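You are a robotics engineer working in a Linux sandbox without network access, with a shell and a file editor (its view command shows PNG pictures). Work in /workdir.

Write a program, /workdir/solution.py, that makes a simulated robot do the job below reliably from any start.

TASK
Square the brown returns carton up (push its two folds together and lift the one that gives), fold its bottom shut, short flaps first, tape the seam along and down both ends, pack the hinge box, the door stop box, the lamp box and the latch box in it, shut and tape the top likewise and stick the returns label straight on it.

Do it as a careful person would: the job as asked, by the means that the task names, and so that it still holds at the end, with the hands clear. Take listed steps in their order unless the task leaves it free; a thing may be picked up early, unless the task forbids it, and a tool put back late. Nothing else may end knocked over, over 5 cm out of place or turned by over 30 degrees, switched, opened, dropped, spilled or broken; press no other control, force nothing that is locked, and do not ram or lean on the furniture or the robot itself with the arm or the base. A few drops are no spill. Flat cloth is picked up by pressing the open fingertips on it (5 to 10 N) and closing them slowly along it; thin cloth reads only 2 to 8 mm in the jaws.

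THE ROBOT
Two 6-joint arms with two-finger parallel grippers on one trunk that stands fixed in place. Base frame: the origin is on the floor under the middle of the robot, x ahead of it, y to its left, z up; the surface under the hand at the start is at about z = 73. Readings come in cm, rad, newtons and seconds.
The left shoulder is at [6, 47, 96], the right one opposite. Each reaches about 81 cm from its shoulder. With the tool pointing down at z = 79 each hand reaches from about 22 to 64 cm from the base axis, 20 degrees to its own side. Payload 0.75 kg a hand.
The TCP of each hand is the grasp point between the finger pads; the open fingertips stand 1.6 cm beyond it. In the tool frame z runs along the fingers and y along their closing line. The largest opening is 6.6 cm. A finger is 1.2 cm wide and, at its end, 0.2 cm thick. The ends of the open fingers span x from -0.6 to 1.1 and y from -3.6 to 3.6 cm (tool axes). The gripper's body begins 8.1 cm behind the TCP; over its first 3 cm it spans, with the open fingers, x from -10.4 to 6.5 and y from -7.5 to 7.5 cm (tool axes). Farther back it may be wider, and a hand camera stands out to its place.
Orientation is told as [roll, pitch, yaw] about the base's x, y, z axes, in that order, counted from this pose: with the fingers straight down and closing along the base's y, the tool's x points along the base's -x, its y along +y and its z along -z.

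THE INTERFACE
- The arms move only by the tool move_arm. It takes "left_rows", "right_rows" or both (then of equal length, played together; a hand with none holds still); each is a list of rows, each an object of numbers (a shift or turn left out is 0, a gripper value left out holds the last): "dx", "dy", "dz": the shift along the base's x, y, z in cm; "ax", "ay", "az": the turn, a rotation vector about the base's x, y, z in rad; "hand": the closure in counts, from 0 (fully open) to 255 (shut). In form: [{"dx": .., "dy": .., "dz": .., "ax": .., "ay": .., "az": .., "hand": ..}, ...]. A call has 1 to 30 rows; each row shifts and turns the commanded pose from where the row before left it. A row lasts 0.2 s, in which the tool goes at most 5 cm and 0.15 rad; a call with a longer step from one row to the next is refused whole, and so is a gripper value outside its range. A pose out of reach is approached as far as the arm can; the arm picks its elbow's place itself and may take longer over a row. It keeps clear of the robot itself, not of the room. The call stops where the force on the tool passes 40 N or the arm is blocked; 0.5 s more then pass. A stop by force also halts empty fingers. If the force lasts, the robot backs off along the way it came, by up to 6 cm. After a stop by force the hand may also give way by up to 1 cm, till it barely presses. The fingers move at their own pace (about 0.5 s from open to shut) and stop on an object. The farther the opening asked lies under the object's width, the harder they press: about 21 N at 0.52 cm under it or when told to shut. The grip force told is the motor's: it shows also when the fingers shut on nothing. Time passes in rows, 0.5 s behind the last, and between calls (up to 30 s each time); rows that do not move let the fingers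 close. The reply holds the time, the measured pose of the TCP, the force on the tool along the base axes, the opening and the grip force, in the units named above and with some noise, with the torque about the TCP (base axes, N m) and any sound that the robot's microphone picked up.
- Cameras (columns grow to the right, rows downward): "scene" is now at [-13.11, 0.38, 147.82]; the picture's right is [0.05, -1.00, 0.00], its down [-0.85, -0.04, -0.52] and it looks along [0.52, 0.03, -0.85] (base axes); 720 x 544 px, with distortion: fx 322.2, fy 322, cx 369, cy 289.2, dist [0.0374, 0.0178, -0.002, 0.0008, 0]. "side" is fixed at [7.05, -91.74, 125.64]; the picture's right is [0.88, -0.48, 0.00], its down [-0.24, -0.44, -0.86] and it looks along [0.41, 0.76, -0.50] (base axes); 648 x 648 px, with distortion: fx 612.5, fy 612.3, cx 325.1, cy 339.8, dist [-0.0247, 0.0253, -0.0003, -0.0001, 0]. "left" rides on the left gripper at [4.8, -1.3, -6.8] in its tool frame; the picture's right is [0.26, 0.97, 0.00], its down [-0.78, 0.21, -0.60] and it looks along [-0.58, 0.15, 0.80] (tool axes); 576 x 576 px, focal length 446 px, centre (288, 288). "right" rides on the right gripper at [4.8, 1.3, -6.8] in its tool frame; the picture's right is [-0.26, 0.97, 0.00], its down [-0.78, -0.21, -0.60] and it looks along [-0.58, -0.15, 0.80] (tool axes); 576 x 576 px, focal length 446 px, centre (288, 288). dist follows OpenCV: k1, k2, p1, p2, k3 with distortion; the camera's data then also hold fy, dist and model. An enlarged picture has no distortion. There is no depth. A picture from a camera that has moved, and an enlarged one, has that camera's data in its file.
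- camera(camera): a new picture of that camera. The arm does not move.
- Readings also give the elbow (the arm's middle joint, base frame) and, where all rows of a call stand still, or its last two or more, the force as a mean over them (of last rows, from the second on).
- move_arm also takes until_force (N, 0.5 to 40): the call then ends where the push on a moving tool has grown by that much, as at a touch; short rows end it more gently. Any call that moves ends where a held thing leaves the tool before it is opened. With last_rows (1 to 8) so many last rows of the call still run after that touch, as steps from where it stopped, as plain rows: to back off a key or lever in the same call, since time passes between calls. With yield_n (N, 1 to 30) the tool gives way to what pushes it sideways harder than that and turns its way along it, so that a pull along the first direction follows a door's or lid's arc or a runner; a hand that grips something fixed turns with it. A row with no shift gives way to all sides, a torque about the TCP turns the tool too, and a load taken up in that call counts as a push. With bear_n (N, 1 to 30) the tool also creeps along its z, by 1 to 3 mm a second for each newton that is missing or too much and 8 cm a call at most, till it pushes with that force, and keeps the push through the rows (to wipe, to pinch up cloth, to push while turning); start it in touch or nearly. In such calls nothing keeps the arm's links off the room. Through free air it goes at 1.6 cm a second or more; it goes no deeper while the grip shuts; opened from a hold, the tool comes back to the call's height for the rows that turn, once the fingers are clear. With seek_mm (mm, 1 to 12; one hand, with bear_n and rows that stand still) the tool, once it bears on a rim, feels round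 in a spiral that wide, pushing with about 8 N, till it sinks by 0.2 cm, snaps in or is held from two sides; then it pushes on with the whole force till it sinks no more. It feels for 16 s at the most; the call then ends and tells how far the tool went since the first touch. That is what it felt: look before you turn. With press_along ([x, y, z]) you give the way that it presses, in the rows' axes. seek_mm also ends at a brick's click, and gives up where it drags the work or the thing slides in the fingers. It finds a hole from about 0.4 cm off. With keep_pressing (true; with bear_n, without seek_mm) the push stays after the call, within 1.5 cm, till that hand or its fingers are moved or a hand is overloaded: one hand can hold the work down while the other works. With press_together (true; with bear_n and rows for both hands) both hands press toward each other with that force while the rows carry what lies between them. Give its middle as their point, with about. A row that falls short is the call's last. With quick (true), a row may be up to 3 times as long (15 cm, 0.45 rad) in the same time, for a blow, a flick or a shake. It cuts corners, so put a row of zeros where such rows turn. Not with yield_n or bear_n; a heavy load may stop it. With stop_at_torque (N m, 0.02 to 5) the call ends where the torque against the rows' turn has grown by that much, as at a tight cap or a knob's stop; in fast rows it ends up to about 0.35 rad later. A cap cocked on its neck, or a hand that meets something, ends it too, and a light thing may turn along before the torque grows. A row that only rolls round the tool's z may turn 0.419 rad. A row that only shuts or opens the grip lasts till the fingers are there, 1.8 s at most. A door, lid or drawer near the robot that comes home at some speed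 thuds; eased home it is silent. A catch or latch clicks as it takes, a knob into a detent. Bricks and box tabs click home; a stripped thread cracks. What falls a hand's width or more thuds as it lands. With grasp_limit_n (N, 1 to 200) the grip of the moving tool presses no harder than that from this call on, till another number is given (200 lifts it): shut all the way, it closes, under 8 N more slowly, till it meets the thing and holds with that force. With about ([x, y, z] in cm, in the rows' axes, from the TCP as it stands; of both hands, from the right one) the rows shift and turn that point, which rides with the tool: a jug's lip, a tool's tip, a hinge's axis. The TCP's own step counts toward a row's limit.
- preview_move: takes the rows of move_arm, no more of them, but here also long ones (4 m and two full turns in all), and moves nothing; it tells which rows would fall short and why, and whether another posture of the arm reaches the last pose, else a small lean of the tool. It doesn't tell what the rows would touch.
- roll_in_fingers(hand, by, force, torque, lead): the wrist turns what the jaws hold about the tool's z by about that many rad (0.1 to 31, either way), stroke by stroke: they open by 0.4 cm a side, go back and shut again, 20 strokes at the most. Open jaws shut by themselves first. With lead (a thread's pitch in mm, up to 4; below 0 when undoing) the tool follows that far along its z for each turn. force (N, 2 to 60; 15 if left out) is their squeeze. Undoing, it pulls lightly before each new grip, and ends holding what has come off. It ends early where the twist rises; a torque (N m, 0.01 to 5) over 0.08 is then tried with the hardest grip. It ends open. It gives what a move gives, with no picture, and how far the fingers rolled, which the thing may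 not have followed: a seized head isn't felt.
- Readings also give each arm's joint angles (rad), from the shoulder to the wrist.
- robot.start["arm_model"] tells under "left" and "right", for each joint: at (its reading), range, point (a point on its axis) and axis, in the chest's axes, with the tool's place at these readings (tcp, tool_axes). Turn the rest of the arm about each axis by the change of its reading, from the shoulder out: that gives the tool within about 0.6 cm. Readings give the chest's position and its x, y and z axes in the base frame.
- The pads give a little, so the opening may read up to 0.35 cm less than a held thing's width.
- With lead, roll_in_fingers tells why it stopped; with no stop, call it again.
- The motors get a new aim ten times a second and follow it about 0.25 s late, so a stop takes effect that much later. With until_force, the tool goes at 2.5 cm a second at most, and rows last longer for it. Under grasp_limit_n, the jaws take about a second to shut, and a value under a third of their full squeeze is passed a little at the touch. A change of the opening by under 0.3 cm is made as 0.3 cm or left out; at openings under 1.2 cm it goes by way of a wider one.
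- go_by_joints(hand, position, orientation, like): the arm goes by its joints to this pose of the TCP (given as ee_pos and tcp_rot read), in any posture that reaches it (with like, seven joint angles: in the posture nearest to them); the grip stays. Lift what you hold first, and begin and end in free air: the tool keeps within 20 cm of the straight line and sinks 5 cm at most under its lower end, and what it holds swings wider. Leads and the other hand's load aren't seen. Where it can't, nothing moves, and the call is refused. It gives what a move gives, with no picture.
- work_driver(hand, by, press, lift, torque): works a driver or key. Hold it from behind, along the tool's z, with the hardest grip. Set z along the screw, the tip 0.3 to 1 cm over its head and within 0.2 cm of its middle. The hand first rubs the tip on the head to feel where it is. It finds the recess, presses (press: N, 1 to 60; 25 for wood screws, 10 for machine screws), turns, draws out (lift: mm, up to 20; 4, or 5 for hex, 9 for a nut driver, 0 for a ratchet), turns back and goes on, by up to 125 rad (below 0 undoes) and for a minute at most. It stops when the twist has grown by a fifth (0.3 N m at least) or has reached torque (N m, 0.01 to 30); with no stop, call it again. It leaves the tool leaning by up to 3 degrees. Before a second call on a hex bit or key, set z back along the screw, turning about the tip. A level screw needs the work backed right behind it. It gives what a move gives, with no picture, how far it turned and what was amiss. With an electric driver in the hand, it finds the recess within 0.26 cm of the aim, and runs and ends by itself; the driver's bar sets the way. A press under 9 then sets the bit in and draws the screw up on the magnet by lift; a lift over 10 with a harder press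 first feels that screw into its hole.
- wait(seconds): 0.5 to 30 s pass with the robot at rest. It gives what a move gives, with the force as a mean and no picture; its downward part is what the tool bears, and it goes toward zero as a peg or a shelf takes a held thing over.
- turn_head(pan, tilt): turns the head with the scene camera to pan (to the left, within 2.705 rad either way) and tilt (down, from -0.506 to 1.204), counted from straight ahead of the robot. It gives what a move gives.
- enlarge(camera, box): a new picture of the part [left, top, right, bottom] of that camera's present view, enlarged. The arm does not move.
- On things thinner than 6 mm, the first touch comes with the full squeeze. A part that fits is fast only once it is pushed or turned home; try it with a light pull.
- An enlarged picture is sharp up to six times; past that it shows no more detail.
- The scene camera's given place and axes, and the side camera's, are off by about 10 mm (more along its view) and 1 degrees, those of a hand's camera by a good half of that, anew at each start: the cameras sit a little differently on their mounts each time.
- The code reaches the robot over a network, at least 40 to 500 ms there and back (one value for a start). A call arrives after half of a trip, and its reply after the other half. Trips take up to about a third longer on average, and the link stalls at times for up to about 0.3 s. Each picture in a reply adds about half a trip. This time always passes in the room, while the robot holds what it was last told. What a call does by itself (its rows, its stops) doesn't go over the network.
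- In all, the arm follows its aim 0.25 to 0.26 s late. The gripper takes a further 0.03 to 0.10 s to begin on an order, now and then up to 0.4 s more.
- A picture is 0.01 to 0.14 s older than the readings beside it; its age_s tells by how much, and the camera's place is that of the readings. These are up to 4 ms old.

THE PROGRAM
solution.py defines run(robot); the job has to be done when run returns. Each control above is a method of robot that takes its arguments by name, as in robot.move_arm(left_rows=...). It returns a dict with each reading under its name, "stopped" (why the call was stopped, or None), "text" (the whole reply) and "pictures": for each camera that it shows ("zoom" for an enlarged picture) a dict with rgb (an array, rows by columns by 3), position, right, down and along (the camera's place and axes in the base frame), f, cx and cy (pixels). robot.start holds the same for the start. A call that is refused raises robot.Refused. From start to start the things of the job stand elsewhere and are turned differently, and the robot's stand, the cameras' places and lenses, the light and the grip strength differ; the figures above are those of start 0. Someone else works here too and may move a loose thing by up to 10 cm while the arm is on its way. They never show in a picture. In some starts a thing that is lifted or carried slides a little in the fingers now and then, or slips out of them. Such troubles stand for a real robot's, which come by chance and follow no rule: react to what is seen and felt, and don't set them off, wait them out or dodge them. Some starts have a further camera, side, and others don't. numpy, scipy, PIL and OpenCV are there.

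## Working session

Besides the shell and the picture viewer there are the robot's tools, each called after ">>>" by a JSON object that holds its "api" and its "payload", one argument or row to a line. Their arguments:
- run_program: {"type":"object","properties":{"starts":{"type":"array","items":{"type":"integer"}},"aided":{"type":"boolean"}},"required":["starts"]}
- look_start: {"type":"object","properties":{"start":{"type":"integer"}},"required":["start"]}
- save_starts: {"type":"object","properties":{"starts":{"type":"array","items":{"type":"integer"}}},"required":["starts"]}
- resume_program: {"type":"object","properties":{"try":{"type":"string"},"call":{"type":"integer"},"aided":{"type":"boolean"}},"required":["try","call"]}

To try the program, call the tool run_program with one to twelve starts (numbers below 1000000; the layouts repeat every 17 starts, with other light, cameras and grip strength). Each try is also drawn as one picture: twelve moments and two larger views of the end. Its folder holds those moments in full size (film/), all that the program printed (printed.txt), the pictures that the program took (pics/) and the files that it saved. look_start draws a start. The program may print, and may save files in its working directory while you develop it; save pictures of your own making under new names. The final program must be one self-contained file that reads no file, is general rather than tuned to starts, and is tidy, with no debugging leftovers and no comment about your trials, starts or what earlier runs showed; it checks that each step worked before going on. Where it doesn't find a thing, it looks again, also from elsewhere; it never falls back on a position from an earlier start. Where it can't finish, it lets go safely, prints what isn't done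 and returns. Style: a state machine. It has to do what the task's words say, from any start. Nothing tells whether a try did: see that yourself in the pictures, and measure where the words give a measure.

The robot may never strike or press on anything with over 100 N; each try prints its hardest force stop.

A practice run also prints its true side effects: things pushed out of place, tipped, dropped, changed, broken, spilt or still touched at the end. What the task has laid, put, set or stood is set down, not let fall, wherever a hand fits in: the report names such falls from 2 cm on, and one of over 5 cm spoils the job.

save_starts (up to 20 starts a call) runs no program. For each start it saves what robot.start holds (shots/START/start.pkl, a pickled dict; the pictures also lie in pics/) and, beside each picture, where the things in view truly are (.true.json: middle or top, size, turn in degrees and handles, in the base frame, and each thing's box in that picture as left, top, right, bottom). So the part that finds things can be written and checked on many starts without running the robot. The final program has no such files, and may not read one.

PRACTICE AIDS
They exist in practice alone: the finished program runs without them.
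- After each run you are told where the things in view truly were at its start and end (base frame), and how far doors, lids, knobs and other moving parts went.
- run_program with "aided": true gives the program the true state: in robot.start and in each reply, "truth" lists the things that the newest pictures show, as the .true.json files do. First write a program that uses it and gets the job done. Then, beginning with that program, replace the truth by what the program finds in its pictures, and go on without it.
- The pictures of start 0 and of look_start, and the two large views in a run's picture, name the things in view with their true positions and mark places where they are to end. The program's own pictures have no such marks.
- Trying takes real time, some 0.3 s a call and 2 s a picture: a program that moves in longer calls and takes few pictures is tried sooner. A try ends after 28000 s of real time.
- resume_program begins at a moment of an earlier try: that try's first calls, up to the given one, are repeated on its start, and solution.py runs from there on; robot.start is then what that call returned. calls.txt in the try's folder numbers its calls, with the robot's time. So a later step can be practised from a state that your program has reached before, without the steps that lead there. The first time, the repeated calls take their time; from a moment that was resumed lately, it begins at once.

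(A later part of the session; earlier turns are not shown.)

```bash
cd /workdir; cat src/c_things.py; sed -n 1,215p src/e_job.py
```

```text
# ---------------------------------------------------------------- the things of the job

LONG, WIDE, FLAP, CARD, SPREAD = 24.0, 17.0, 8.5, 0.35, 12.5
WALL = np.array([10.1, 10.1, 9.4, 9.4])
SPAN = np.array([LONG, LONG, WIDE, WIDE])
PANEL_HALVES = np.vstack([np.c_[SPAN + CARD, WALL, [CARD] * 4]] + [np.c_[SPAN - 0.6, [FLAP] * 4, [CARD] * 4]] * 2) / 2
NEAR, FAR, LEFT_END, RIGHT_END = range(4)
CORNERS = np.array([(-1, -1), (1, -1), (1, 1), (-1, 1)])


class Carton(NamedTuple):
    """The tube's middle and turn, its corner angle, and the flaps at the end being worked on and at the other end.

    Its axes are e (along the long walls, to the right), m (from the near wall to the far one) and u (toward the end
    being worked on). At roll 0 that end is up, at roll 90 it faces the robot. A flap is shut at 90.
    """
    x: float
    y: float
    yaw: float
    roll: float = 0.0
    corner: float = 90.0
    near: float = 0.0
    far: float = 0.0
    left: float = 0.0
    right: float = 0.0
    other_near: float = 0.0
    other_far: float = 0.0
    other_left: float = 0.0
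    other_right: float = 0.0

    @property
    def pose(self):
        return Pose(carton_panels(np.array(self))[0][:4].mean(0), turn(Z, self.yaw) @ turn(X, self.roll))

    @property
    def e(self):
        return heading(self.yaw)

    @property
    def m(self):
        return heading(self.yaw + 90)

    @property
    def lid(self):
        """The frame in the middle of the working end, level with the hinges of its long flaps."""
        return self.pose @ Pose(WALL[0] / 2 * Z, np.eye(3))

    def but(self, **changes):
        return self._replace(**changes)

    def toward(self, other, share):
        return Carton(*np.array(self) + share * (np.array(other) - self))

    def at_place_of(self, other):
        return self.but(x=other.x, y=other.y, yaw=other.yaw)

    def lies_at(self, other, distance, angle):
        return np.hypot(self.x - other.x, self.y - other.y) < distance and abs(self.yaw - other.yaw) < angle

    def pushed(self, side, along, distance):
        """The places that the standing carton slides through when a wall is pushed at a point along it."""
        way = [self]
        for _ in range(6):
            now, wall = way[-1], way[-1].wall(side)
            lever = np.cross(wall.R[:, 2], wall.at((along, 0, 0)) - now.pose.p)[2]
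            step = distance / 6 / (1 + (lever / SPREAD) ** 2)
            way.append(now.but(x=now.x - step * wall.R[0, 2], y=now.y - step * wall.R[1, 2],
                               yaw=now.yaw + np.degrees(step * lever / SPREAD ** 2)))
        return way

    def turned_over(self):
        return Carton(self.x, self.y, self.yaw, wrap(self.roll + 180), 180 - self.corner, self.other_far,
                      self.other_near, self.other_left, self.other_right, self.far, self.near, self.left, self.right)

    def blocks(self):
        return [Block(Pose(p, R), half) for p, R, half in zip(*carton_panels(np.array(self)), PANEL_HALVES)]

    def wall(self, side):
        return self.blocks()[side].pose

    def flap(self, side):
        return self.blocks()[4 + side].pose


def carton_panels(v):
    """Middles and axes (along, across, outward) of the 4 walls and 8 flaps, for one carton or many, on the bench."""
    c, s, zero = cos(v[..., 4]), sin(v[..., 4]), np.zeros_like(v[..., 4])
    d, side = np.stack([c, s, zero], -1), np.stack([-s, c, zero], -1)
    e, m, u = (np.broadcast_to(a, d.shape) for a in (X, Y, Z))
    along, out, up = np.stack([e, e, d, d], -2), np.stack([-m, m, side, -side], -2), np.stack([u] * 4, -2)
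    wall = np.stack([-WIDE * d, WIDE * d, -LONG * e, LONG * e], -2) / 2 + CARD / 2 * out
    middles, frames = [wall], [np.stack([along, up, out], -1)]
    for end, angle in ((up, v[..., 5:9, None]), (-up, v[..., 9:13, None])):
        across = cos(angle) * end - sin(angle) * out
        middles.append(wall + WALL[:, None] / 2 * end + FLAP / 2 * across)
        frames.append(np.stack([along, across, cos(angle) * out + sin(angle) * end], -1))
    R = spin(2, np.radians(v[..., 2])) @ spin(0, np.radians(v[..., 3]))
    middles, frames = np.concatenate(middles, -2) @ np.swapaxes(R, -1, -2), R[..., None, :, :] @ np.concatenate(frames, -3)
    lowest = (middles[..., 2] - (abs(frames[..., 2, :]) * PANEL_HALVES).sum(-1)).min(-1)
    return middles + np.stack([v[..., 0], v[..., 1], BENCH - lowest], -1)[..., None, :], frames


BOXES = {"hinge box": (6.4, 4.0, 3.0), "door stop box": (6.0, 4.0, 4.0), "lamp box": (5.0, 4.4, 5.8),
         "latch box": (6.6, 3.6, 3.4)}
TRAY, TRAY_FLOOR = (20.0, 15.0, 1.2), 0.4
FEEDER, LABEL, LABEL_AHEAD = (11.8, 12.0, 7.5), (11.4, 7.6), 2.6

# The tape gun's frame lies in the middle of its handle: x toward the head, y to the side of the roll.
GUN_HEIGHT, GUN_WEIGHT, GUN_MIDDLE = 2.9, 4.0, np.array([11.5, 1.8, 0])
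ROLL, ROLL_RADIUS = np.array([13.3, 3.25, 0]), 5.3
ROLLER, ROLLER_RADIUS = np.array([23.35, -3.3, 0]), 1.2
GUN_BALLS = np.array([(-4.5, 0, 0, 1.9), (-1.5, 0, 0, 1.9), (*ROLL, 5.9), (19.5, -1, 0, 3), (22.8, -2.4, 1.4, 2),
                      (22.8, -2.4, -1.4, 2)])


def standing(foot, size):
    """The block of a thing that stands on the origin of its frame."""
    return Block(foot.shifted(size[2] / 2 * Z), np.array(size) / 2)


def gun_blocks(gun):
    parts = [block((0, 0, -0.65), (12, 2, 4.5)), block((20, -1.5, 0), (9, 5, 5.8))]
    parts += [block(ROLL, (10.6, 5.3, 5.4), az) for az in (0, 60, 120)]
    return [Block(gun @ part.pose, part.half) for part in parts]


def feeder_blocks(label):
    """The feeder under a label, whose x points away from the edge that stands free."""
    return [Block(label @ Pose(np.array([LABEL_AHEAD, 0, -FEEDER[2] / 2]), np.eye(3)), np.array(FEEDER) / 2),
            Block(label, np.array([*LABEL, 0.2]) / 2)]


def board_block(gun):
    """Where the leaning board with the leaflet may stand: beyond the tape gun's head."""
    return Block(placing((-5, 0, -25), (max(59, gun.p[0] + 25.5), -20, BENCH), turn(Y, 15)), np.array([5, 30, 25.0]))


def gap_between(points, blocks):
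    """The least distance from the points to the blocks; below 0 inside one."""
    out = np.array([abs(b.pose.local(points)) - b.half for b in blocks])
    return (norm(np.maximum(out, 0)) + np.minimum(out.max(-1), 0)).min()


def outline(blocks):
    """Points along the edges of the blocks."""
    rim = np.concatenate([np.linspace(a, b, 6, endpoint=False) for a, b in zip(CORNERS, np.roll(CORNERS, -1, 0))])
    return np.concatenate([b.pose.at(np.c_[rim * b.half[:2], np.zeros(len(rim))]) for b in blocks])


# ---------------------------------------------------------------- the job

PARK = {LEFT: Pose(np.array([27, 50, 101.0]), tool(0, 10)), RIGHT: Pose(np.array([27, -54, 101.0]), tool(0, 10))}
FLAT = dict(roll=90, corner=2)
PINCH_X = 45.0
BOTTOM, TURNING, PACKING, TOP, LABELLING = range(5)


class Work:
    """What all steps share: the arms, the eyes, and what is known of the things."""

    def __init__(self, robot):
        self.arms = Arms(robot)
        self.eyes = Eyes(self.arms)
        self.carton = self.gun = self.gun_home = self.tray = self.label = self.label_grasp = self.box_taken = None
        self.held = GUN_HELD.inverse()
        self.boxes, self.packed = {}, []
        self.stage, self.overbend, self.troubles = BOTTOM, 129, 0
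        self.gun_in_place, self.label_off = True, False

    @property
    def home(self):
        """Where the carton is worked on: clear of the tape gun, and out of the boxes' way or in both hands' reach."""
        return Carton(38.5, max(-28 if self.stage == PACKING else -22, self.gun_home.at(ROLL)[1] + 20.5), -57)

    def others(self, *without):
        """The blocks of everything on the bench but the carton."""
        blocks = [box for name, box in self.boxes.items() if name not in without]
        blocks += [standing(self.tray, TRAY)] + [board_block(self.gun_home)] * ("board" not in without)
        blocks += feeder_blocks(self.label)[:1 if "label" in without else 2]
        return blocks + ([] if self.gun is None or "gun" in without else gun_blocks(self.gun))

    def travel(self, hand, poses, *without, gently=False):
        self.arms.travel(hand, poses, self.others(*without) + self.carton.blocks(), gently)

    def park(self, *hands):
        for hand in hands or HANDS:
            if norm(self.arms.pose(hand).p - PARK[hand].p) > 3:
                self.travel(hand, PARK[hand])

    def look(self, **doubts):
        self.carton = self.eyes.carton(self.carton, **doubts)
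        return self.carton

    def is_skewed(self, below=85.5):
        return self.stage == BOTTOM and self.carton.corner < below

    def unmoved(self):
        """Makes sure that nobody has moved the carton while the arms were on their way."""
        before = self.carton
        if not self.look(place=5, yaw=10).lies_at(before, 1.0, 5):
            raise Trouble("the carton has been moved")

    def best(self, what, options, room, cost=lambda option: 0, enough=2.0):
        """The option that leaves the most room, up to enough, for the least cost."""
        worth, choice, gap = -np.inf, None, -np.inf
        for option in sorted(options, key=cost):
            if enough - cost(option) <= worth:
                break
            left = room(option)
            if min(left, enough) - cost(option) > worth:
                worth, choice, gap = min(left, enough) - cost(option), option, left
        if gap < -0.8:
            raise Trouble(f"there is no room to {what}")
        return choice

    def shove(self, goal):
        """Pushes the standing carton toward a place, with the fingertips on one of its walls."""
        arms, now, others = self.arms, self.carton, self.others()

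        def fingers(way, side, along, hand, skew, tilt):
            walls = [c.wall(side) for c in way]
            poses = [tip(w.at((along, 1.5, 0.6)), tool(azimuth(-w.R[:, 2]) + skew, tilt)) for w in walls]
            return [poses[0].shifted(3 * walls[0].R[:, 2])] + poses

        def room(option):
            poses, hand = fingers(*option), option[3]
            return min(arms.room(hand, poses, others, 0), arms.room(hand, poses[:1], now.blocks(), 0),
                       gap_between(outline(option[0][-1].blocks()), others))

        def cost(option):
            end = option[0][-1]
            return 0.5 * np.hypot(end.x - goal.x, end.y - goal.y) + 0.17 * abs(end.yaw - goal.yaw) + abs(option[4]) / 90

        pushes = [(now.pushed(side, along, distance), side, along) for side in range(4)
                  for along in np.linspace(-0.4, 0.4, 9) * SPAN[side] for distance in (2, 4, 6, 8, 10, 12)]
        option = self.best("push the carton", [(*push, *how) for push in pushes for how in
                                               itertools.product(HANDS[::-1], (0, 40, -40), (35, 55))], room, cost, 1.5)
        poses, hand = fingers(*option), option[3]
        arms.grip(hand, 0)
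        self.travel(hand, poses)
        self.unmoved()
        arms.glide(**{hand: poses[1:]}, step=1)
        arms.glide(**{hand: poses[-1].back(4)})
        self.carton = option[0][-1]
        self.park(hand)


class Opening(Work):
    """From the flat carton to a square tube that stands with its bottom flaps up."""

    def fold_poses(self, carton):
        """The left fingertips as a stop at the left fold, and the right ones beside the right fold."""
        middle = level(carton.pose.p, BENCH) - 2 * carton.m
        return (tip(middle - 21.4 * carton.e, tool(carton.yaw + 10, 28, 90)),
                tip(middle + 22.1 * carton.e + 0.2 * Z, tool(carton.yaw + 180, 9, 180)))

    def opening_room(self, carton):
        stop, pusher = self.fold_poses(carton)
        others = self.others("board")
        return min(self.arms.room(LEFT, [stop.shifted(2 * carton.e), stop], others, 0),
                   self.arms.room(RIGHT, [pusher], others), gap_between(outline(carton.blocks()), others))

    def drag_poses(self, carton):
        """Fingertips on the flat carton: the left ones near its left corner, the right ones beyond its middle."""
        middle = level(carton.pose.p, BENCH + 1.0)
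        return {LEFT: tip(middle - 16 * carton.e - 9 * carton.m, tool(carton.yaw + 25, 12)),
                RIGHT: tip(middle + 3 * carton.e, tool(carton.yaw + 120, 4))}

    def drag_flat(self):
        """Draws the flat carton to where both hands get at its folds; it takes two hands to turn it."""
        arms, now = self.arms, self.look(place=5, yaw=10)
        start, others = self.drag_poses(now), self.others()

        def room(place):
            left = [start[LEFT], self.drag_poses(place)[LEFT]]
            return min(self.opening_room(place), np.inf if place.yaw == now.yaw else arms.room(LEFT, left, others, 0))

        places = [now.but(x=x, y=y, yaw=yaw) for x in np.arange(PINCH_X, 35, -2) for y in np.arange(-36, -2, 1.5)
                  for yaw in (now.yaw, -90)[:1 + (abs(now.yaw + 90) > 4)]]
        goal = self.best("open the carton", places, room,
                         lambda c: 0.07 * (PINCH_X - c.x) + 0.02 * abs(c.yaw + 90) + 0.02 * abs(c.y - now.y), 1.8)
        if room(now) > min(room(goal), 1.6) - 0.5 or now.lies_at(goal, 0.7, 3):
            return self.open_up
        end = self.drag_poses(goal)
        if goal.yaw == now.yaw:
            del start[LEFT]
        for hand in start:
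            arms.grip(hand, 0)
            self.travel(hand, [start[hand].shifted(5 * Z), start[hand], end[hand]])
        self.unmoved()
        arms.reach(**{hand: pose.shifted(0.8 * Z) for hand, pose in start.items()})
        height = {hand: arms.press(hand, pose, -8 * Z).p[2] for hand, pose in start.items()}
        arms.glide(**{h: Push(Pose(level(end[h].p, height[h]), end[h].R), -9 * Z)
                      for h in start}, step=1, twist=0.04)
        arms.glide(**{hand: arms.pose(hand).shifted(6 * Z) for hand in start})
        self.carton = goal
        self.park()
        return self.drag_flat

    def open_up(self):
        """Pushes the two folds together and lifts the right one, which gives."""
        arms, carton = self.arms, self.carton
        stop, pusher = self.fold_poses(carton)
        e = carton.e
        arms.grip(LEFT, 0)
        arms.grip(RIGHT, JAW)
        self.travel(LEFT, [stop.shifted(9 * Z), stop, stop.shifted(2 * e)])
        self.travel(RIGHT, [pusher.shifted(9 * Z), pusher, pusher.shifted(-13 * e + 16 * Z)])
        self.unmoved()
        arms.reach(left=stop.shifted(0.8 * Z), right=pusher.shifted(0.8 * Z))
        stop = arms.press(LEFT, stop, -4 * Z)
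        pusher = arms.press(RIGHT, pusher, -4 * Z).shifted(0.3 * Z)
        arms.glide(right=pusher.shifted(0.5 * Z))
        arms.reach(right=pusher, tolerance=0.1)
        arms.glide(left=Push(stop, -5 * Z + 4 * e), right=pusher.shifted(-2 * e), step=0.5)
        pusher = arms.press(RIGHT, pusher.shifted(-2 * e), -12 * e, within=4)
        swing = [pusher.shifted(WIDE * ((cos(a) - 1) * e + sin(a) * Z)) for a in range(80)]
        arms.glide(right=[Push(swing[a], -12 * e) for a in (3, 6, 10, 14)], step=0.3)
        arms.glide(right=[Push(swing[a], -12 * e * max(0, 1 - (a - 14) / 24)) for a in range(20, 75, 6)], step=1)
        arms.glide(right=[swing[a].shifted((74 - a) / 22 * e) for a in range(66, 10, -8)], step=1.5)
        arms.glide(left=stop.shifted(-0.5 * e + 10 * Z), right=swing[18].shifted(3 * e + 9 * Z))
        self.carton = carton.but(corner=15)
        self.park()
        if self.look(place=2, yaw=5, corner=12).corner < 10:
            raise Trouble("the carton has not opened")
        return self.push_out

    def raised_edge(self, carton):
        """The point on the free edge of the far flap that lies abreast of the carton's middle."""
        flap = carton.flap(FAR)
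        return flap.at((flap.local(carton.pose.p)[0], FLAP / 2, 0))

    def push_out(self):
        """Pushes the half-open carton away from the platform, so that the hand fits in between."""
        now = self.carton
        goal = now.but(x=PINCH_X, y=now.y + (PINCH_X - now.x) * now.m[1])
        if now.x > PINCH_X - 0.8:
            return self.stand_up
        start, end = (tip(self.raised_edge(c) + 1.5 * c.e - 1.1 * c.m - 1.5 * Z, tool(c.yaw + 90, 0))
                      for c in (now, goal))
        start = start.shifted(-1.2 * now.m)
        self.arms.grip(RIGHT, JAW)
        self.travel(RIGHT, [start.shifted(6 * Z), start, end])
        self.arms.reach(right=[start, end], step=1, twist=0.04)
        self.arms.glide(right=[end.shifted(-now.m), end.shifted(-now.m + 7 * Z)])
        self.carton = goal
        self.park(RIGHT)
        self.look(place=3, yaw=8, corner=5)
        return self.push_out

    def flap_pinch(self, carton, along, tilt, side=FAR):
        """The right hand holding a long flap of the standing carton from above."""
        return Pose(carton.flap(side).at((along, 2.9, 0)), tool(carton.yaw + 90, tilt, -90))

    def stand_up(self):
        """Pinches the far flap, lifts the carton by it and stands it on its top flaps."""
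        arms, carton = self.arms, self.carton
        edge, m = self.raised_edge(carton), carton.m
        R = tool(carton.yaw + 90, 40, -90)
        under = [tip(edge + ahead * m + up * Z, R, -np.sign(R[2, 1])) for ahead, up in
                 ((-1.2, 6), (-1.2, -1.1), (1.8, -3.3), (2.5, 1.6))]
        hanging = Pose(level(carton.pose.p, 103) - 1.3 * m, tool(carton.yaw + 90, 5, -90))
```

```bash
cd /workdir; sed -n 215,630p src/e_job.py
```

```text
        hanging = Pose(level(carton.pose.p, 103) - 1.3 * m, tool(carton.yaw + 90, 5, -90))
        rise = [under[-1].toward(hanging, f) for f in np.linspace(0.2, 1, 5)]
        rise = [Pose(level(p.p, under[-1].p[2] + (103 - under[-1].p[2]) * sin(75 * f) / sin(75)), p.R)
                for p, f in zip(rise, np.linspace(0.2, 1, 5))]
        stood = self.home.but(corner=26, far=-12)
        down = self.flap_pinch(stood, carton.wall(FAR).local(edge)[0], -10)
        arms.grip(RIGHT, JAW)
        self.travel(RIGHT, under + rise + [down])
        self.unmoved()
        arms.glide(right=under[1:3], step=1.5)
        arms.glide(right=under[3], step=1)
        if not 0.05 < arms.grip(RIGHT, 0) < 1.5:
            raise Trouble("the far flap is not in the fingers")
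        arms.glide(right=rise, step=1.5, twist=0.06)
        arms.glide(right=[down.shifted(3.5 * Z), down], step=1, twist=0.05)
        self.carton = stood
        if abs(self.look(place=3, yaw=10, corner=12, roll=12).roll) > 30:
            raise Trouble("the carton does not stand")
        arms.grip(RIGHT, 2.5)
        arms.reach(right=self.flap_pinch(self.look(place=2, yaw=5, corner=6, roll=8, flaps=10), 2, -3), step=1)
        return self.pinch_far_flap

    def wall_push(self, carton, how, gap=0.0):
        """The shut left fingers on the left wall."""
        wall, (skew, tilt, roll) = carton.wall(LEFT_END), how
        R = tool(carton.yaw + (carton.corner - 100) / 2 + skew, tilt, roll)
        return Push(tip(wall.at((-3, 2.8, 0.5 + gap)), R), -3 * wall.R[:, 2] * (gap <= 0))

    def take_far_flap(self):
        arms, carton = self.arms, self.carton
        pinch = self.flap_pinch(carton, 2, 3)
        arms.grip(RIGHT, 4)
        self.travel(RIGHT, [raised(RIGHT, pinch, 5), pinch, self.flap_pinch(carton.at_place_of(self.home), 2, 0)])
        self.unmoved()
        arms.reach(right=pinch)
        return self.pinch_far_flap

    def pinch_far_flap(self):
        if self.arms.grip(RIGHT, 0) < 0.05:
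            raise Trouble("the far flap is not in the fingers")
        return self.square_up

    def push_left_wall(self, along):
        """Pushes the left wall past square, further each time, while the right hand holds the far flap."""
        arms, now, others = self.arms, self.carton, self.others()
        way = [now.but(corner=a) for a in np.linspace(now.corner, self.overbend, 9)]
        after = now.but(corner=np.clip(self.overbend - 45, now.corner, 90))

        def poses(how):
            return ([self.wall_push(now, how, 5).pose] + [self.wall_push(c, how).pose for c in way]
                    + [self.wall_push(after, how, gap).pose for gap in (1, 5)])

        how = self.best("push the left wall", list(itertools.product((0, -12, 12, -25), (60, 50, 70), (90, -90))),
                        lambda h: arms.room(LEFT, poses(h), others, 0), lambda h: abs(h[0]) / 40 + abs(h[1] - 60) / 50, 1.2)
        arms.grip(LEFT, 0)
        self.travel(LEFT, poses(how))
        arms.glide(left=self.wall_push(now, how, 1).pose)
        arms.glide([self.wall_push(c, how) for c in way], [self.flap_pinch(c, along, -2) for c in way], step=1.2)
        arms.glide(poses(how)[-2:], self.flap_pinch(after, along, -2), step=1.2)
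        self.carton = after

    def square_up(self):
        """Draws the carton to its place by the far flap, squares it and lets go to see how it stays."""
        arms = self.arms
        along = self.carton.wall(FAR).local(arms.pose(RIGHT).p)[0]
        self.carton = self.carton.but(roll=0, far=-5).at_place_of(self.home)
        arms.glide(right=self.flap_pinch(self.carton, along, -2), step=1, twist=0.05)
        skewed = self.is_skewed()
        if skewed:
            self.push_left_wall(along)
        arms.grip(RIGHT, 3)
        arms.wait(2.5)
        carton = self.look(place=3, yaw=8, corner=18 if skewed else 4, flaps=8)
        self.overbend += skewed * np.clip(0.85 * (91 - carton.corner), 0, 15)
        if self.is_skewed() or not carton.lies_at(self.home, 1.5, 4):
            arms.reach(right=self.flap_pinch(carton, 2, -3), step=1)
            return self.pinch_far_flap
        arms.rise(RIGHT, 6)
        self.park()
        return self.pack if self.stage == PACKING else self.fold_short_flaps


class Shutting(Work):
    """Folds the flaps at the upper end; the left hand ends up holding them down."""

    def spread_flap(self):
        """Bends a long flap outward that leans in, where it bars the way of the boxes and of the short flaps."""
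        arms, carton = self.arms, self.carton
        side, bent = (NEAR, carton.but(near=-12)) if carton.near > carton.far else (FAR, carton.but(far=-12))
        pinch, out = self.flap_pinch(carton, 0, 0, side), self.flap_pinch(bent, 0, 10 if side == NEAR else -4, side)
        arms.grip(RIGHT, 4)
        self.travel(RIGHT, [raised(RIGHT, pinch, 5), pinch, out])
        self.unmoved()
        arms.reach(right=pinch)
        if arms.grip(RIGHT, 0) < 0.05:
            raise Trouble("the long flap is not in the fingers")
        arms.glide(right=[Push(pinch, -8 * Z), Push(out, -8 * Z)], step=0.4, rest=4)
        arms.grip(RIGHT, 4)
        arms.rise(RIGHT, 6)
        self.carton = bent.toward(carton, 0.4)
        self.park(RIGHT)
        return self.pack if self.stage == PACKING else self.fold_short_flaps

    def edge_press(self, hand, angle):
        """A hand's fingers with their lower edges on the free edge of its short flap."""
        flap = self.carton.but(**{hand: angle}).flap(LEFT_END if hand == LEFT else RIGHT_END)
        R = tool(self.carton.yaw, 56) if hand == LEFT else tool(self.carton.yaw + 180, 50)
        return placing((1.16, 0, 0.1), flap.at((0, FLAP / 2, 0)), R)

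    def fold_short_flaps(self):
        """Presses each short flap over by its edge, as a push on its face would only slide the carton away."""
        arms, carton = self.arms, self.look(place=5, yaw=10, corner=5, flaps=25)
        if not carton.lies_at(self.home, 2.8, 8) or self.is_skewed(83):
            self.park()
            return self.take_far_flap
        creased = min(carton.left, carton.right) > 30
        if max(carton.near, carton.far) > (8 if creased else 1.2):
            return self.spread_flap
        if creased:
            return self.hold_left_flap
        hand, now = (RIGHT, carton.right) if carton.right <= 30 else (LEFT, carton.left)
        start = self.edge_press(hand, now)
        way = [a for a in np.linspace(now, 92, 12)[1:] if a < 60 or reaches(hand, self.edge_press(hand, a))]
        arms.grip(hand, JAW)
        self.travel(hand, [start.shifted(4 * Z), start, self.edge_press(hand, way[-1])])
        self.unmoved()
        arms.reach(**{hand: start.shifted(0.8 * Z)})
        lower = arms.press(hand, start, -6 * Z).p - start.p
        arms.glide(**{hand: [Push(self.edge_press(hand, a).shifted(lower), -(6 + a / 35) * Z) for a in way]},
                   step=0.7, until_force=25)
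        arms.glide(**{hand: [self.edge_press(hand, a).shifted(up * Z) for a, up in ((60, 1.5), (40, 2), (25, 5))]})
        self.carton = carton.but(**{hand: 50})
        return self.fold_short_flaps

    def left_finger(self, s, t, z, tilt=60):
        """The open left hand, lying along the carton, with its near fingertip at a point of the lid."""
        return tip(self.carton.lid.at((s, t, z)), tool(self.carton.yaw, tilt), -1)

    def cage(self, angle, t=-10.2, down=0.0, inward=0.0):
        """One left finger on the left flap, and the other one outside the near wall."""
        carton = self.carton.but(left=angle)
        s, _, z = carton.lid.local(carton.flap(LEFT_END).at((0, 0.4, 0.6)))
        pose = self.left_finger(s, t, z, 54)
        return Push(pose, inward * carton.m - down * Z, pose.at((0, 2, 1.6)))

    def hold_left_flap(self):
        arms, carton = self.arms, self.carton
        first = self.cage(carton.left - 10).pose
        arms.grip(LEFT, JAW)
        self.travel(LEFT, [first.back(7), first, self.cage(95).pose])
        self.unmoved()
        arms.reach(left=first.back(5))
        arms.reach(left=first)
        arms.track(LEFT, [self.cage(carton.left + f * (95 - carton.left), down=2 + 3 * f) for f in (0.3, 0.65, 1)], 0.3)
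        self.carton = carton.but(left=95)
        if self.look(place=2, yaw=5, corner=3, flaps=15).left < 83:
            raise Trouble("the left flap is not held down")
        return self.crease_right_flap

    def crease_right_flap(self):
        """Pinches the right flap toward its wall, so that it springs back no further than level."""
        arms, carton = self.arms, self.carton
        above, low, astride = (tip(carton.lid.at((s, 0, z)), tool(carton.yaw + 180, 5, 90))
                               for s, z in ((10.5, 9), (10.5, -2.85), (11.5, -2.85)))
        arms.grip(RIGHT, JAW)
        self.travel(RIGHT, [raised(RIGHT, above, 0), low])
        arms.reach(right=above.shifted(-3 * Z))
        arms.glide(right=[Push(low, -4 * Z), Push(astride, -2 * Z)], step=1.5)
        for opening in (1.7, 1.1, JAW):
            arms.grip(RIGHT, opening)
        arms.glide(right=astride.shifted(9 * Z), step=3)
        self.carton = carton.but(right=88)
        return self.fold_far_flap

    def right_finger(self, s, t, z, lean=0):
        """The shut right fingers at a point of the lid; they lean so as to reach beyond the far flap."""
        return tip(self.carton.lid.at((s, t, z)), turn(self.carton.e, lean) @ tool(self.carton.yaw + 180, 17))

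    def fold_far_flap(self):
        """The right hand pushes the far flap shut while the left one keeps the carton from sliding."""
        arms, carton = self.arms, self.carton
        behind = max(carton.lid.local(carton.flap(FAR).at((0, FLAP / 2, 0)))[1], 8.7) + 2.4
        s = next((s for s in (-4.5, -3, -1.5) if reaches(RIGHT, self.right_finger(s, behind + 1.5, 6.3, 16))), 0)
        arms.grip(RIGHT, 0)
        self.travel(RIGHT, [self.right_finger(s, behind + 1.5, 6.3, 16), self.right_finger(s, 2.4, 0.2)])
        carton = self.look(place=2, yaw=5, corner=3, flaps=12)
        if carton.right < 82:
            return self.crease_right_flap
        m = carton.m
        arms.bias[LEFT] *= 0.5
        arms.reach(self.cage(97, -9.1, 3), self.right_finger(s, behind, 5.5, 14), step=1)
        way = ((9, 5.5, 1, 0), (7, 5.3, 3, 1), (5, 4.8, 4, 3), (2.8, 3.3, 3, 6), (2.4, 1.5, 1, 7))
        arms.glide([self.cage(97, -9.1, 3, inward) for _, _, inward, _ in way],
                   [Push(self.right_finger(s, t, z, t - 2), -inward * m - down * Z) for t, z, inward, down in way], step=1)
        arms.glide(self.cage(97, -9.1, 2), Push(self.right_finger(s, 2.4, 0.2), -12 * Z), step=1)
        arms.glide(left=[self.cage(92, -10.2), self.cage(60).pose, self.left_finger(-9, -10.4, 6)])
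        self.carton = carton.but(far=88, left=88)
        if self.look(place=3, yaw=8, corner=3, flaps=15).far < 75:
            raise Trouble("the far flap has not folded")
        return self.fold_near_flap

    def hold_far_flap(self):
        """Presses the half-open far flap shut again, and brings the left hand before the near one."""
        arms = self.arms
        above, down = self.right_finger(-2, 3.5, 8), self.right_finger(-2, 2.4, 0.2)
        arms.grip(RIGHT, 0)
        self.travel(RIGHT, [above, down])
        self.unmoved()
        arms.glide(right=Push(down, -12 * Z), step=0.8)
        self.carton = self.carton.but(far=88, left=88, right=88)
        arms.grip(LEFT, JAW)
        self.travel(LEFT, [self.left_finger(-9, -10.8, 12), self.left_finger(-9, -10.8, 6)])
        return self.fold_near_flap

    def fold_near_flap(self):
        """The left hand pushes the near flap shut, and ends with a finger on each long flap."""
        arms, m = self.arms, self.carton.m
        s = min(self.carton.lid.local(arms.pose(RIGHT).p)[0] - 5, -6.5)
        way = ((-8, 5.5, 2, 0), (-6.5, 5.2, 4, 1), (-5, 4.5, 4, 3), (-3.8, 3.4, 2, 5), (-3.3, 2.0, 0, 7))
        arms.reach(left=self.left_finger(s, -10, 5.8))
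        arms.track(LEFT, [Push(self.left_finger(s, t, z), inward * m - down * Z) for t, z, inward, down in way], tries=1)
        arms.bias[LEFT] *= 0.5
        arms.glide(left=Push(self.left_finger(s, -3.3, 0.6), -15 * Z), step=1)
        arms.rise(RIGHT, 10)
        self.carton = self.carton.but(near=88, far=88)
        self.park(RIGHT)
        return self.check_long_flaps

    def check_long_flaps(self):
        carton = self.look(place=2, yaw=6, corner=3, flaps=15)
        if min(carton.near, carton.far) < 82:
            raise Trouble("the long flaps are not shut")
        if self.can_tape() and abs(carton.lid.local(self.arms.pose(LEFT).p)[1]) < 1.7:
            return self.fetch_gun
        self.arms.rise(LEFT, 9)
        self.carton = carton.but(near=55, far=55)
        return self.hold_long_flaps

    def hold_long_flaps(self):
        """Presses the half-open long flaps shut with the left hand, once the carton stands where it can be taped."""
        arms, carton = self.arms, self.look(place=5, yaw=10, corner=3, flaps=20)
        if not self.can_tape():
            self.park()
            self.shove(carton.at_place_of(self.home))
            return self.hold_long_flaps
        above, down = (self.left_finger(-8.5, -3.3, z) for z in (8, 0.6))
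        arms.grip(LEFT, JAW)
        self.travel(LEFT, [above, down])
        self.unmoved()
        arms.reach(left=above.toward(down, 0.35))
        arms.glide(left=Push(down, -15 * Z), step=0.8)
        arms.settle(LEFT, tolerance=0.6, free=Z)
        self.carton = carton.but(near=88, far=88)
        return self.check_long_flaps


GUN_GRASP = Pose(np.array([4.8, 0, -0.4]), tool(0, 35, 180))
GUN_HELD = Pose(np.array([4.5, 0, 0.8]), tool(0, 50.5, 180))
GUN_LAID = Pose(np.array([4.6, 0, 0.3]), tool(0, 42, 180))
TAPE_END, TAPE_DROP = LONG / 2 + CARD + ROLLER_RADIUS, 5.8
TAPE_TOP = CARD / 2 + ROLLER_RADIUS
TAPE_WAY = ((TAPE_END + 4, -2, 70), (TAPE_END, -TAPE_DROP, 70), (TAPE_END, 2, 70), (3, 2, 76), (-12, 2, 100),
            (-13, 2, 150), (-TAPE_END, -TAPE_DROP, 150))


class Taping(Work):
    """Tapes the seam with the gun in the right hand, from the right end to the left one."""

    def fetch_gun(self):
        arms = self.arms
        self.gun = self.eyes.gun(self.gun)
        grasp = self.gun @ GUN_GRASP
        arms.grip(RIGHT, JAW)
        self.travel(RIGHT, [grasp.back(9), grasp, grasp.shifted(24 * Z)])
        if norm(self.eyes.gun(self.gun).p - self.gun.p) > 1:
            raise Trouble("the tape gun has been moved")
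        arms.reach(right=grasp.back(3))
        arms.reach(right=grasp)
        if not 1.2 < arms.grip(RIGHT, 0) < 2.6:
            raise Trouble("the tape gun's handle is not in the fingers")
        self.gun_in_place = False
        self.hold_gun(GUN_HELD.inverse())
        arms.glide(right=grasp.shifted(10 * Z), step=0.6)
        arms.glide(right=grasp.shifted(24 * Z), step=1.5)
        return self.tape_right_end

    def hold_gun(self, held):
        self.gun, self.held = None, held
        self.arms.carry(RIGHT, np.c_[held.at(GUN_BALLS[:, :3]), GUN_BALLS[:, 3]], held.at(GUN_MIDDLE), GUN_WEIGHT)

    def check_gun(self):
        """Sees how the gun sits in the fingers."""
        if self.arms.opening(RIGHT) < 1.0:
            raise Trouble("the tape gun has slipped out")
        hand = self.arms.pose(RIGHT)
        self.hold_gun(hand.inverse() @ self.eyes.held_gun(hand @ self.held))

    def can_tape(self):
        """Whether the gun reaches both ends of the carton where it stands, and the left hand its flaps."""
        ways = {RIGHT: [self.roller(*stop).pose for stop in TAPE_WAY], LEFT: [self.left_finger(-8.5, -3.3, 0.6)]}
        return self.carton.lies_at(self.home, 4.5, 14) and all(self.arms.leeway(h, way) > 0.17 for h, way in ways.items())

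    def roller(self, s, z, lean, along=0.0, down=0.0):
        """The roller over a point of the seam, pushing; lean is the gun's slope, 90 with its head straight down."""
        lid = self.carton.lid
        head = -cos(lean) * lid.R[:, 0] - sin(lean) * Z
        gun = placing(ROLLER, lid.at((s, 0, z)), np.stack([head, np.cross(-lid.R[:, 1], head), -lid.R[:, 1]], 1))
        return Push(gun @ self.held.inverse(), along * lid.R[:, 0] - down * Z, gun.at(ROLLER))

    def roll_along(self, *stops):
        """Presses the roller on the seam at the first stop and rolls through the others, steering back at each."""
        arms, (s, lean) = self.arms, stops[0]
        push = self.roller(s, TAPE_TOP, lean, 0, 5)
        top = TAPE_TOP + arms.press(RIGHT, *push).p[2] - push.pose.p[2]
        arms.heard()
        for s, lean in stops[1:]:
            arms.steer(RIGHT, self.carton.m)
            arms.glide(right=self.roller(s, top, lean, -1, 5), step=0.8)
            self.check_gun()
        return top

    def catch_tape(self, end, lean, heights):
        """Rubs the roller on an end wall, further in each time, till tape is heard being drawn; gives that depth."""
        self.arms.heard()
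        for depth in (0.4, 0.9, 1.4, 1.9):
            self.arms.glide(right=[self.roller(end * (TAPE_END - depth), z, lean, -2 * end) for z in heights], step=0.5)
            if "rip" in self.arms.heard():
                return end * (TAPE_END - depth - 0.2)
        raise Trouble("the tape has not caught on the wall")

    def tape_right_end(self):
        """Starts the tape low on the right wall and draws it up, over the edge and along the first part of the seam."""
        arms = self.arms
        self.travel(RIGHT, [self.roller(*stop).pose for stop in TAPE_WAY], gently=True)
        self.look(place=1, yaw=3)
        for gap in (3, 1.5):
            self.check_gun()
            arms.reach(right=self.roller(TAPE_END + gap, -4, 70))
        end = self.catch_tape(1, 70, (-4, -2.5, -4))
        arms.glide(right=self.roller(end, -TAPE_DROP, 70, -2), step=0.6)
        arms.glide(right=[self.roller(end, 0, 70, -2), self.roller(end, TAPE_TOP + 1.2, 70)], step=0.6)
        arms.reach(right=self.roller(11, TAPE_TOP + 1.2, 72), step=0.8)
        self.roll_along((11, 72), (7, 74), (3, 76))
        before = self.carton
        if "rip" not in arms.heard() or not self.look(place=2, yaw=4).lies_at(before, 1.5, 4):
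            raise Trouble("the tape has not caught on the top")
        return self.tape_left_end

    def steady(self, other, along=(-6, -8, -4)):
        """Moves the left fingertips onto the far flap, clear of the other arm, and presses the carton down."""
        arms, carton = self.arms, self.carton
        spots = [tip(carton.lid.at((s, 5.8, 0.3)), tool(carton.yaw - skew, tilt, roll))
                 for s in along for skew in (50, 35, 65) for tilt in (55, 65, 45) for roll in (-90, 0, 90)]
        blocks = self.others()
        spot = self.best("steady the carton", spots, lambda p: min(
            arms.room(LEFT, [p.shifted(4 * Z), p], blocks, 0, other), arms.room(LEFT, [p.shifted(Z)], carton.blocks(), 0) + 1))
        arms.rise(LEFT, 5)
        arms.grip(LEFT, 0)
        self.travel(LEFT, [spot.shifted(4 * Z), spot])
        arms.reach(left=spot.shifted(Z))
        arms.press(LEFT, spot, -16 * Z)

    def tape_left_end(self):
        """Draws the tape along the rest of the seam, round the left edge and down the left wall."""
        arms = self.arms
        away = [self.roller(s, z, lean).pose for s, z, lean in
                ((-TAPE_END - 2, -TAPE_DROP, 148), (-TAPE_END - 2, 3, 140), (-8, 10, 110), (4, 12, 85))]
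        self.steady(arms.swept(RIGHT, [self.roller(-11, TAPE_TOP, 100).pose, self.roller(-12, TAPE_TOP, 150).pose] + away))
        self.look(place=2, yaw=4)
        self.check_gun()
        top = self.roll_along((3, 76), (-2, 84), (-7, 92), (-11.8, 100))
        arms.glide(right=[self.roller(-12, top + 1, 105), self.roller(-12.5, top + 1.2, 150)], twist=0.07)
        self.check_gun()
        arms.reach(right=[self.roller(-TAPE_END - 1, z, 150) for z in (top, -0.8)], step=1)
        end = self.catch_tape(-1, 150, (-0.8, -2, -0.8))
        arms.glide(right=self.roller(end, -TAPE_DROP, 150, 2), step=0.6)
        arms.glide(right=away, step=1.5)
        arms.rise(LEFT, 6)
        self.park(LEFT)
        return self.return_gun

    def put_gun_back(self):
        arms = self.arms
        laid = self.gun_home @ GUN_LAID
        self.travel(RIGHT, [laid.shifted(14 * Z), laid], gently=True)
        self.check_gun()
        off = level(self.gun_home.at(ROLL) - (laid @ self.held).at(ROLL))
        laid = laid.shifted(off)
        arms.reach(right=laid.shifted(4 * Z), step=1.5)
        arms.glide(right=Push(laid, -GUN_WEIGHT * Z), step=0.5)
        arms.carry(RIGHT)
        arms.grip(RIGHT, JAW)
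        self.gun, self.gun_in_place = self.gun_home, True
        arms.glide(right=[laid.back(3), laid.back(9).shifted(5 * Z)])
        self.park(RIGHT)
        self.gun = self.eyes.gun(self.gun)

    def return_gun(self):
        self.put_gun_back()
        return self.check_tape

    def check_tape(self):
        """Looks along the seam and at the left wall from the head, and at the right wall with the right hand."""
        arms, carton = self.arms, self.look(place=3, yaw=8)
        viewpoint = tip(carton.lid.at((LONG / 2 + 9, 0, 4)), tool(carton.yaw + 180, 25))
        self.travel(RIGHT, viewpoint)
        right_end = self.eyes.taped_end(carton)
        self.park(RIGHT)
        if not (right_end and self.eyes.taped_seam(carton)):
            raise Trouble("the tape has a gap")
        self.stage += 1
        return self.peel_label if self.stage == LABELLING else self.lay_on_side
```

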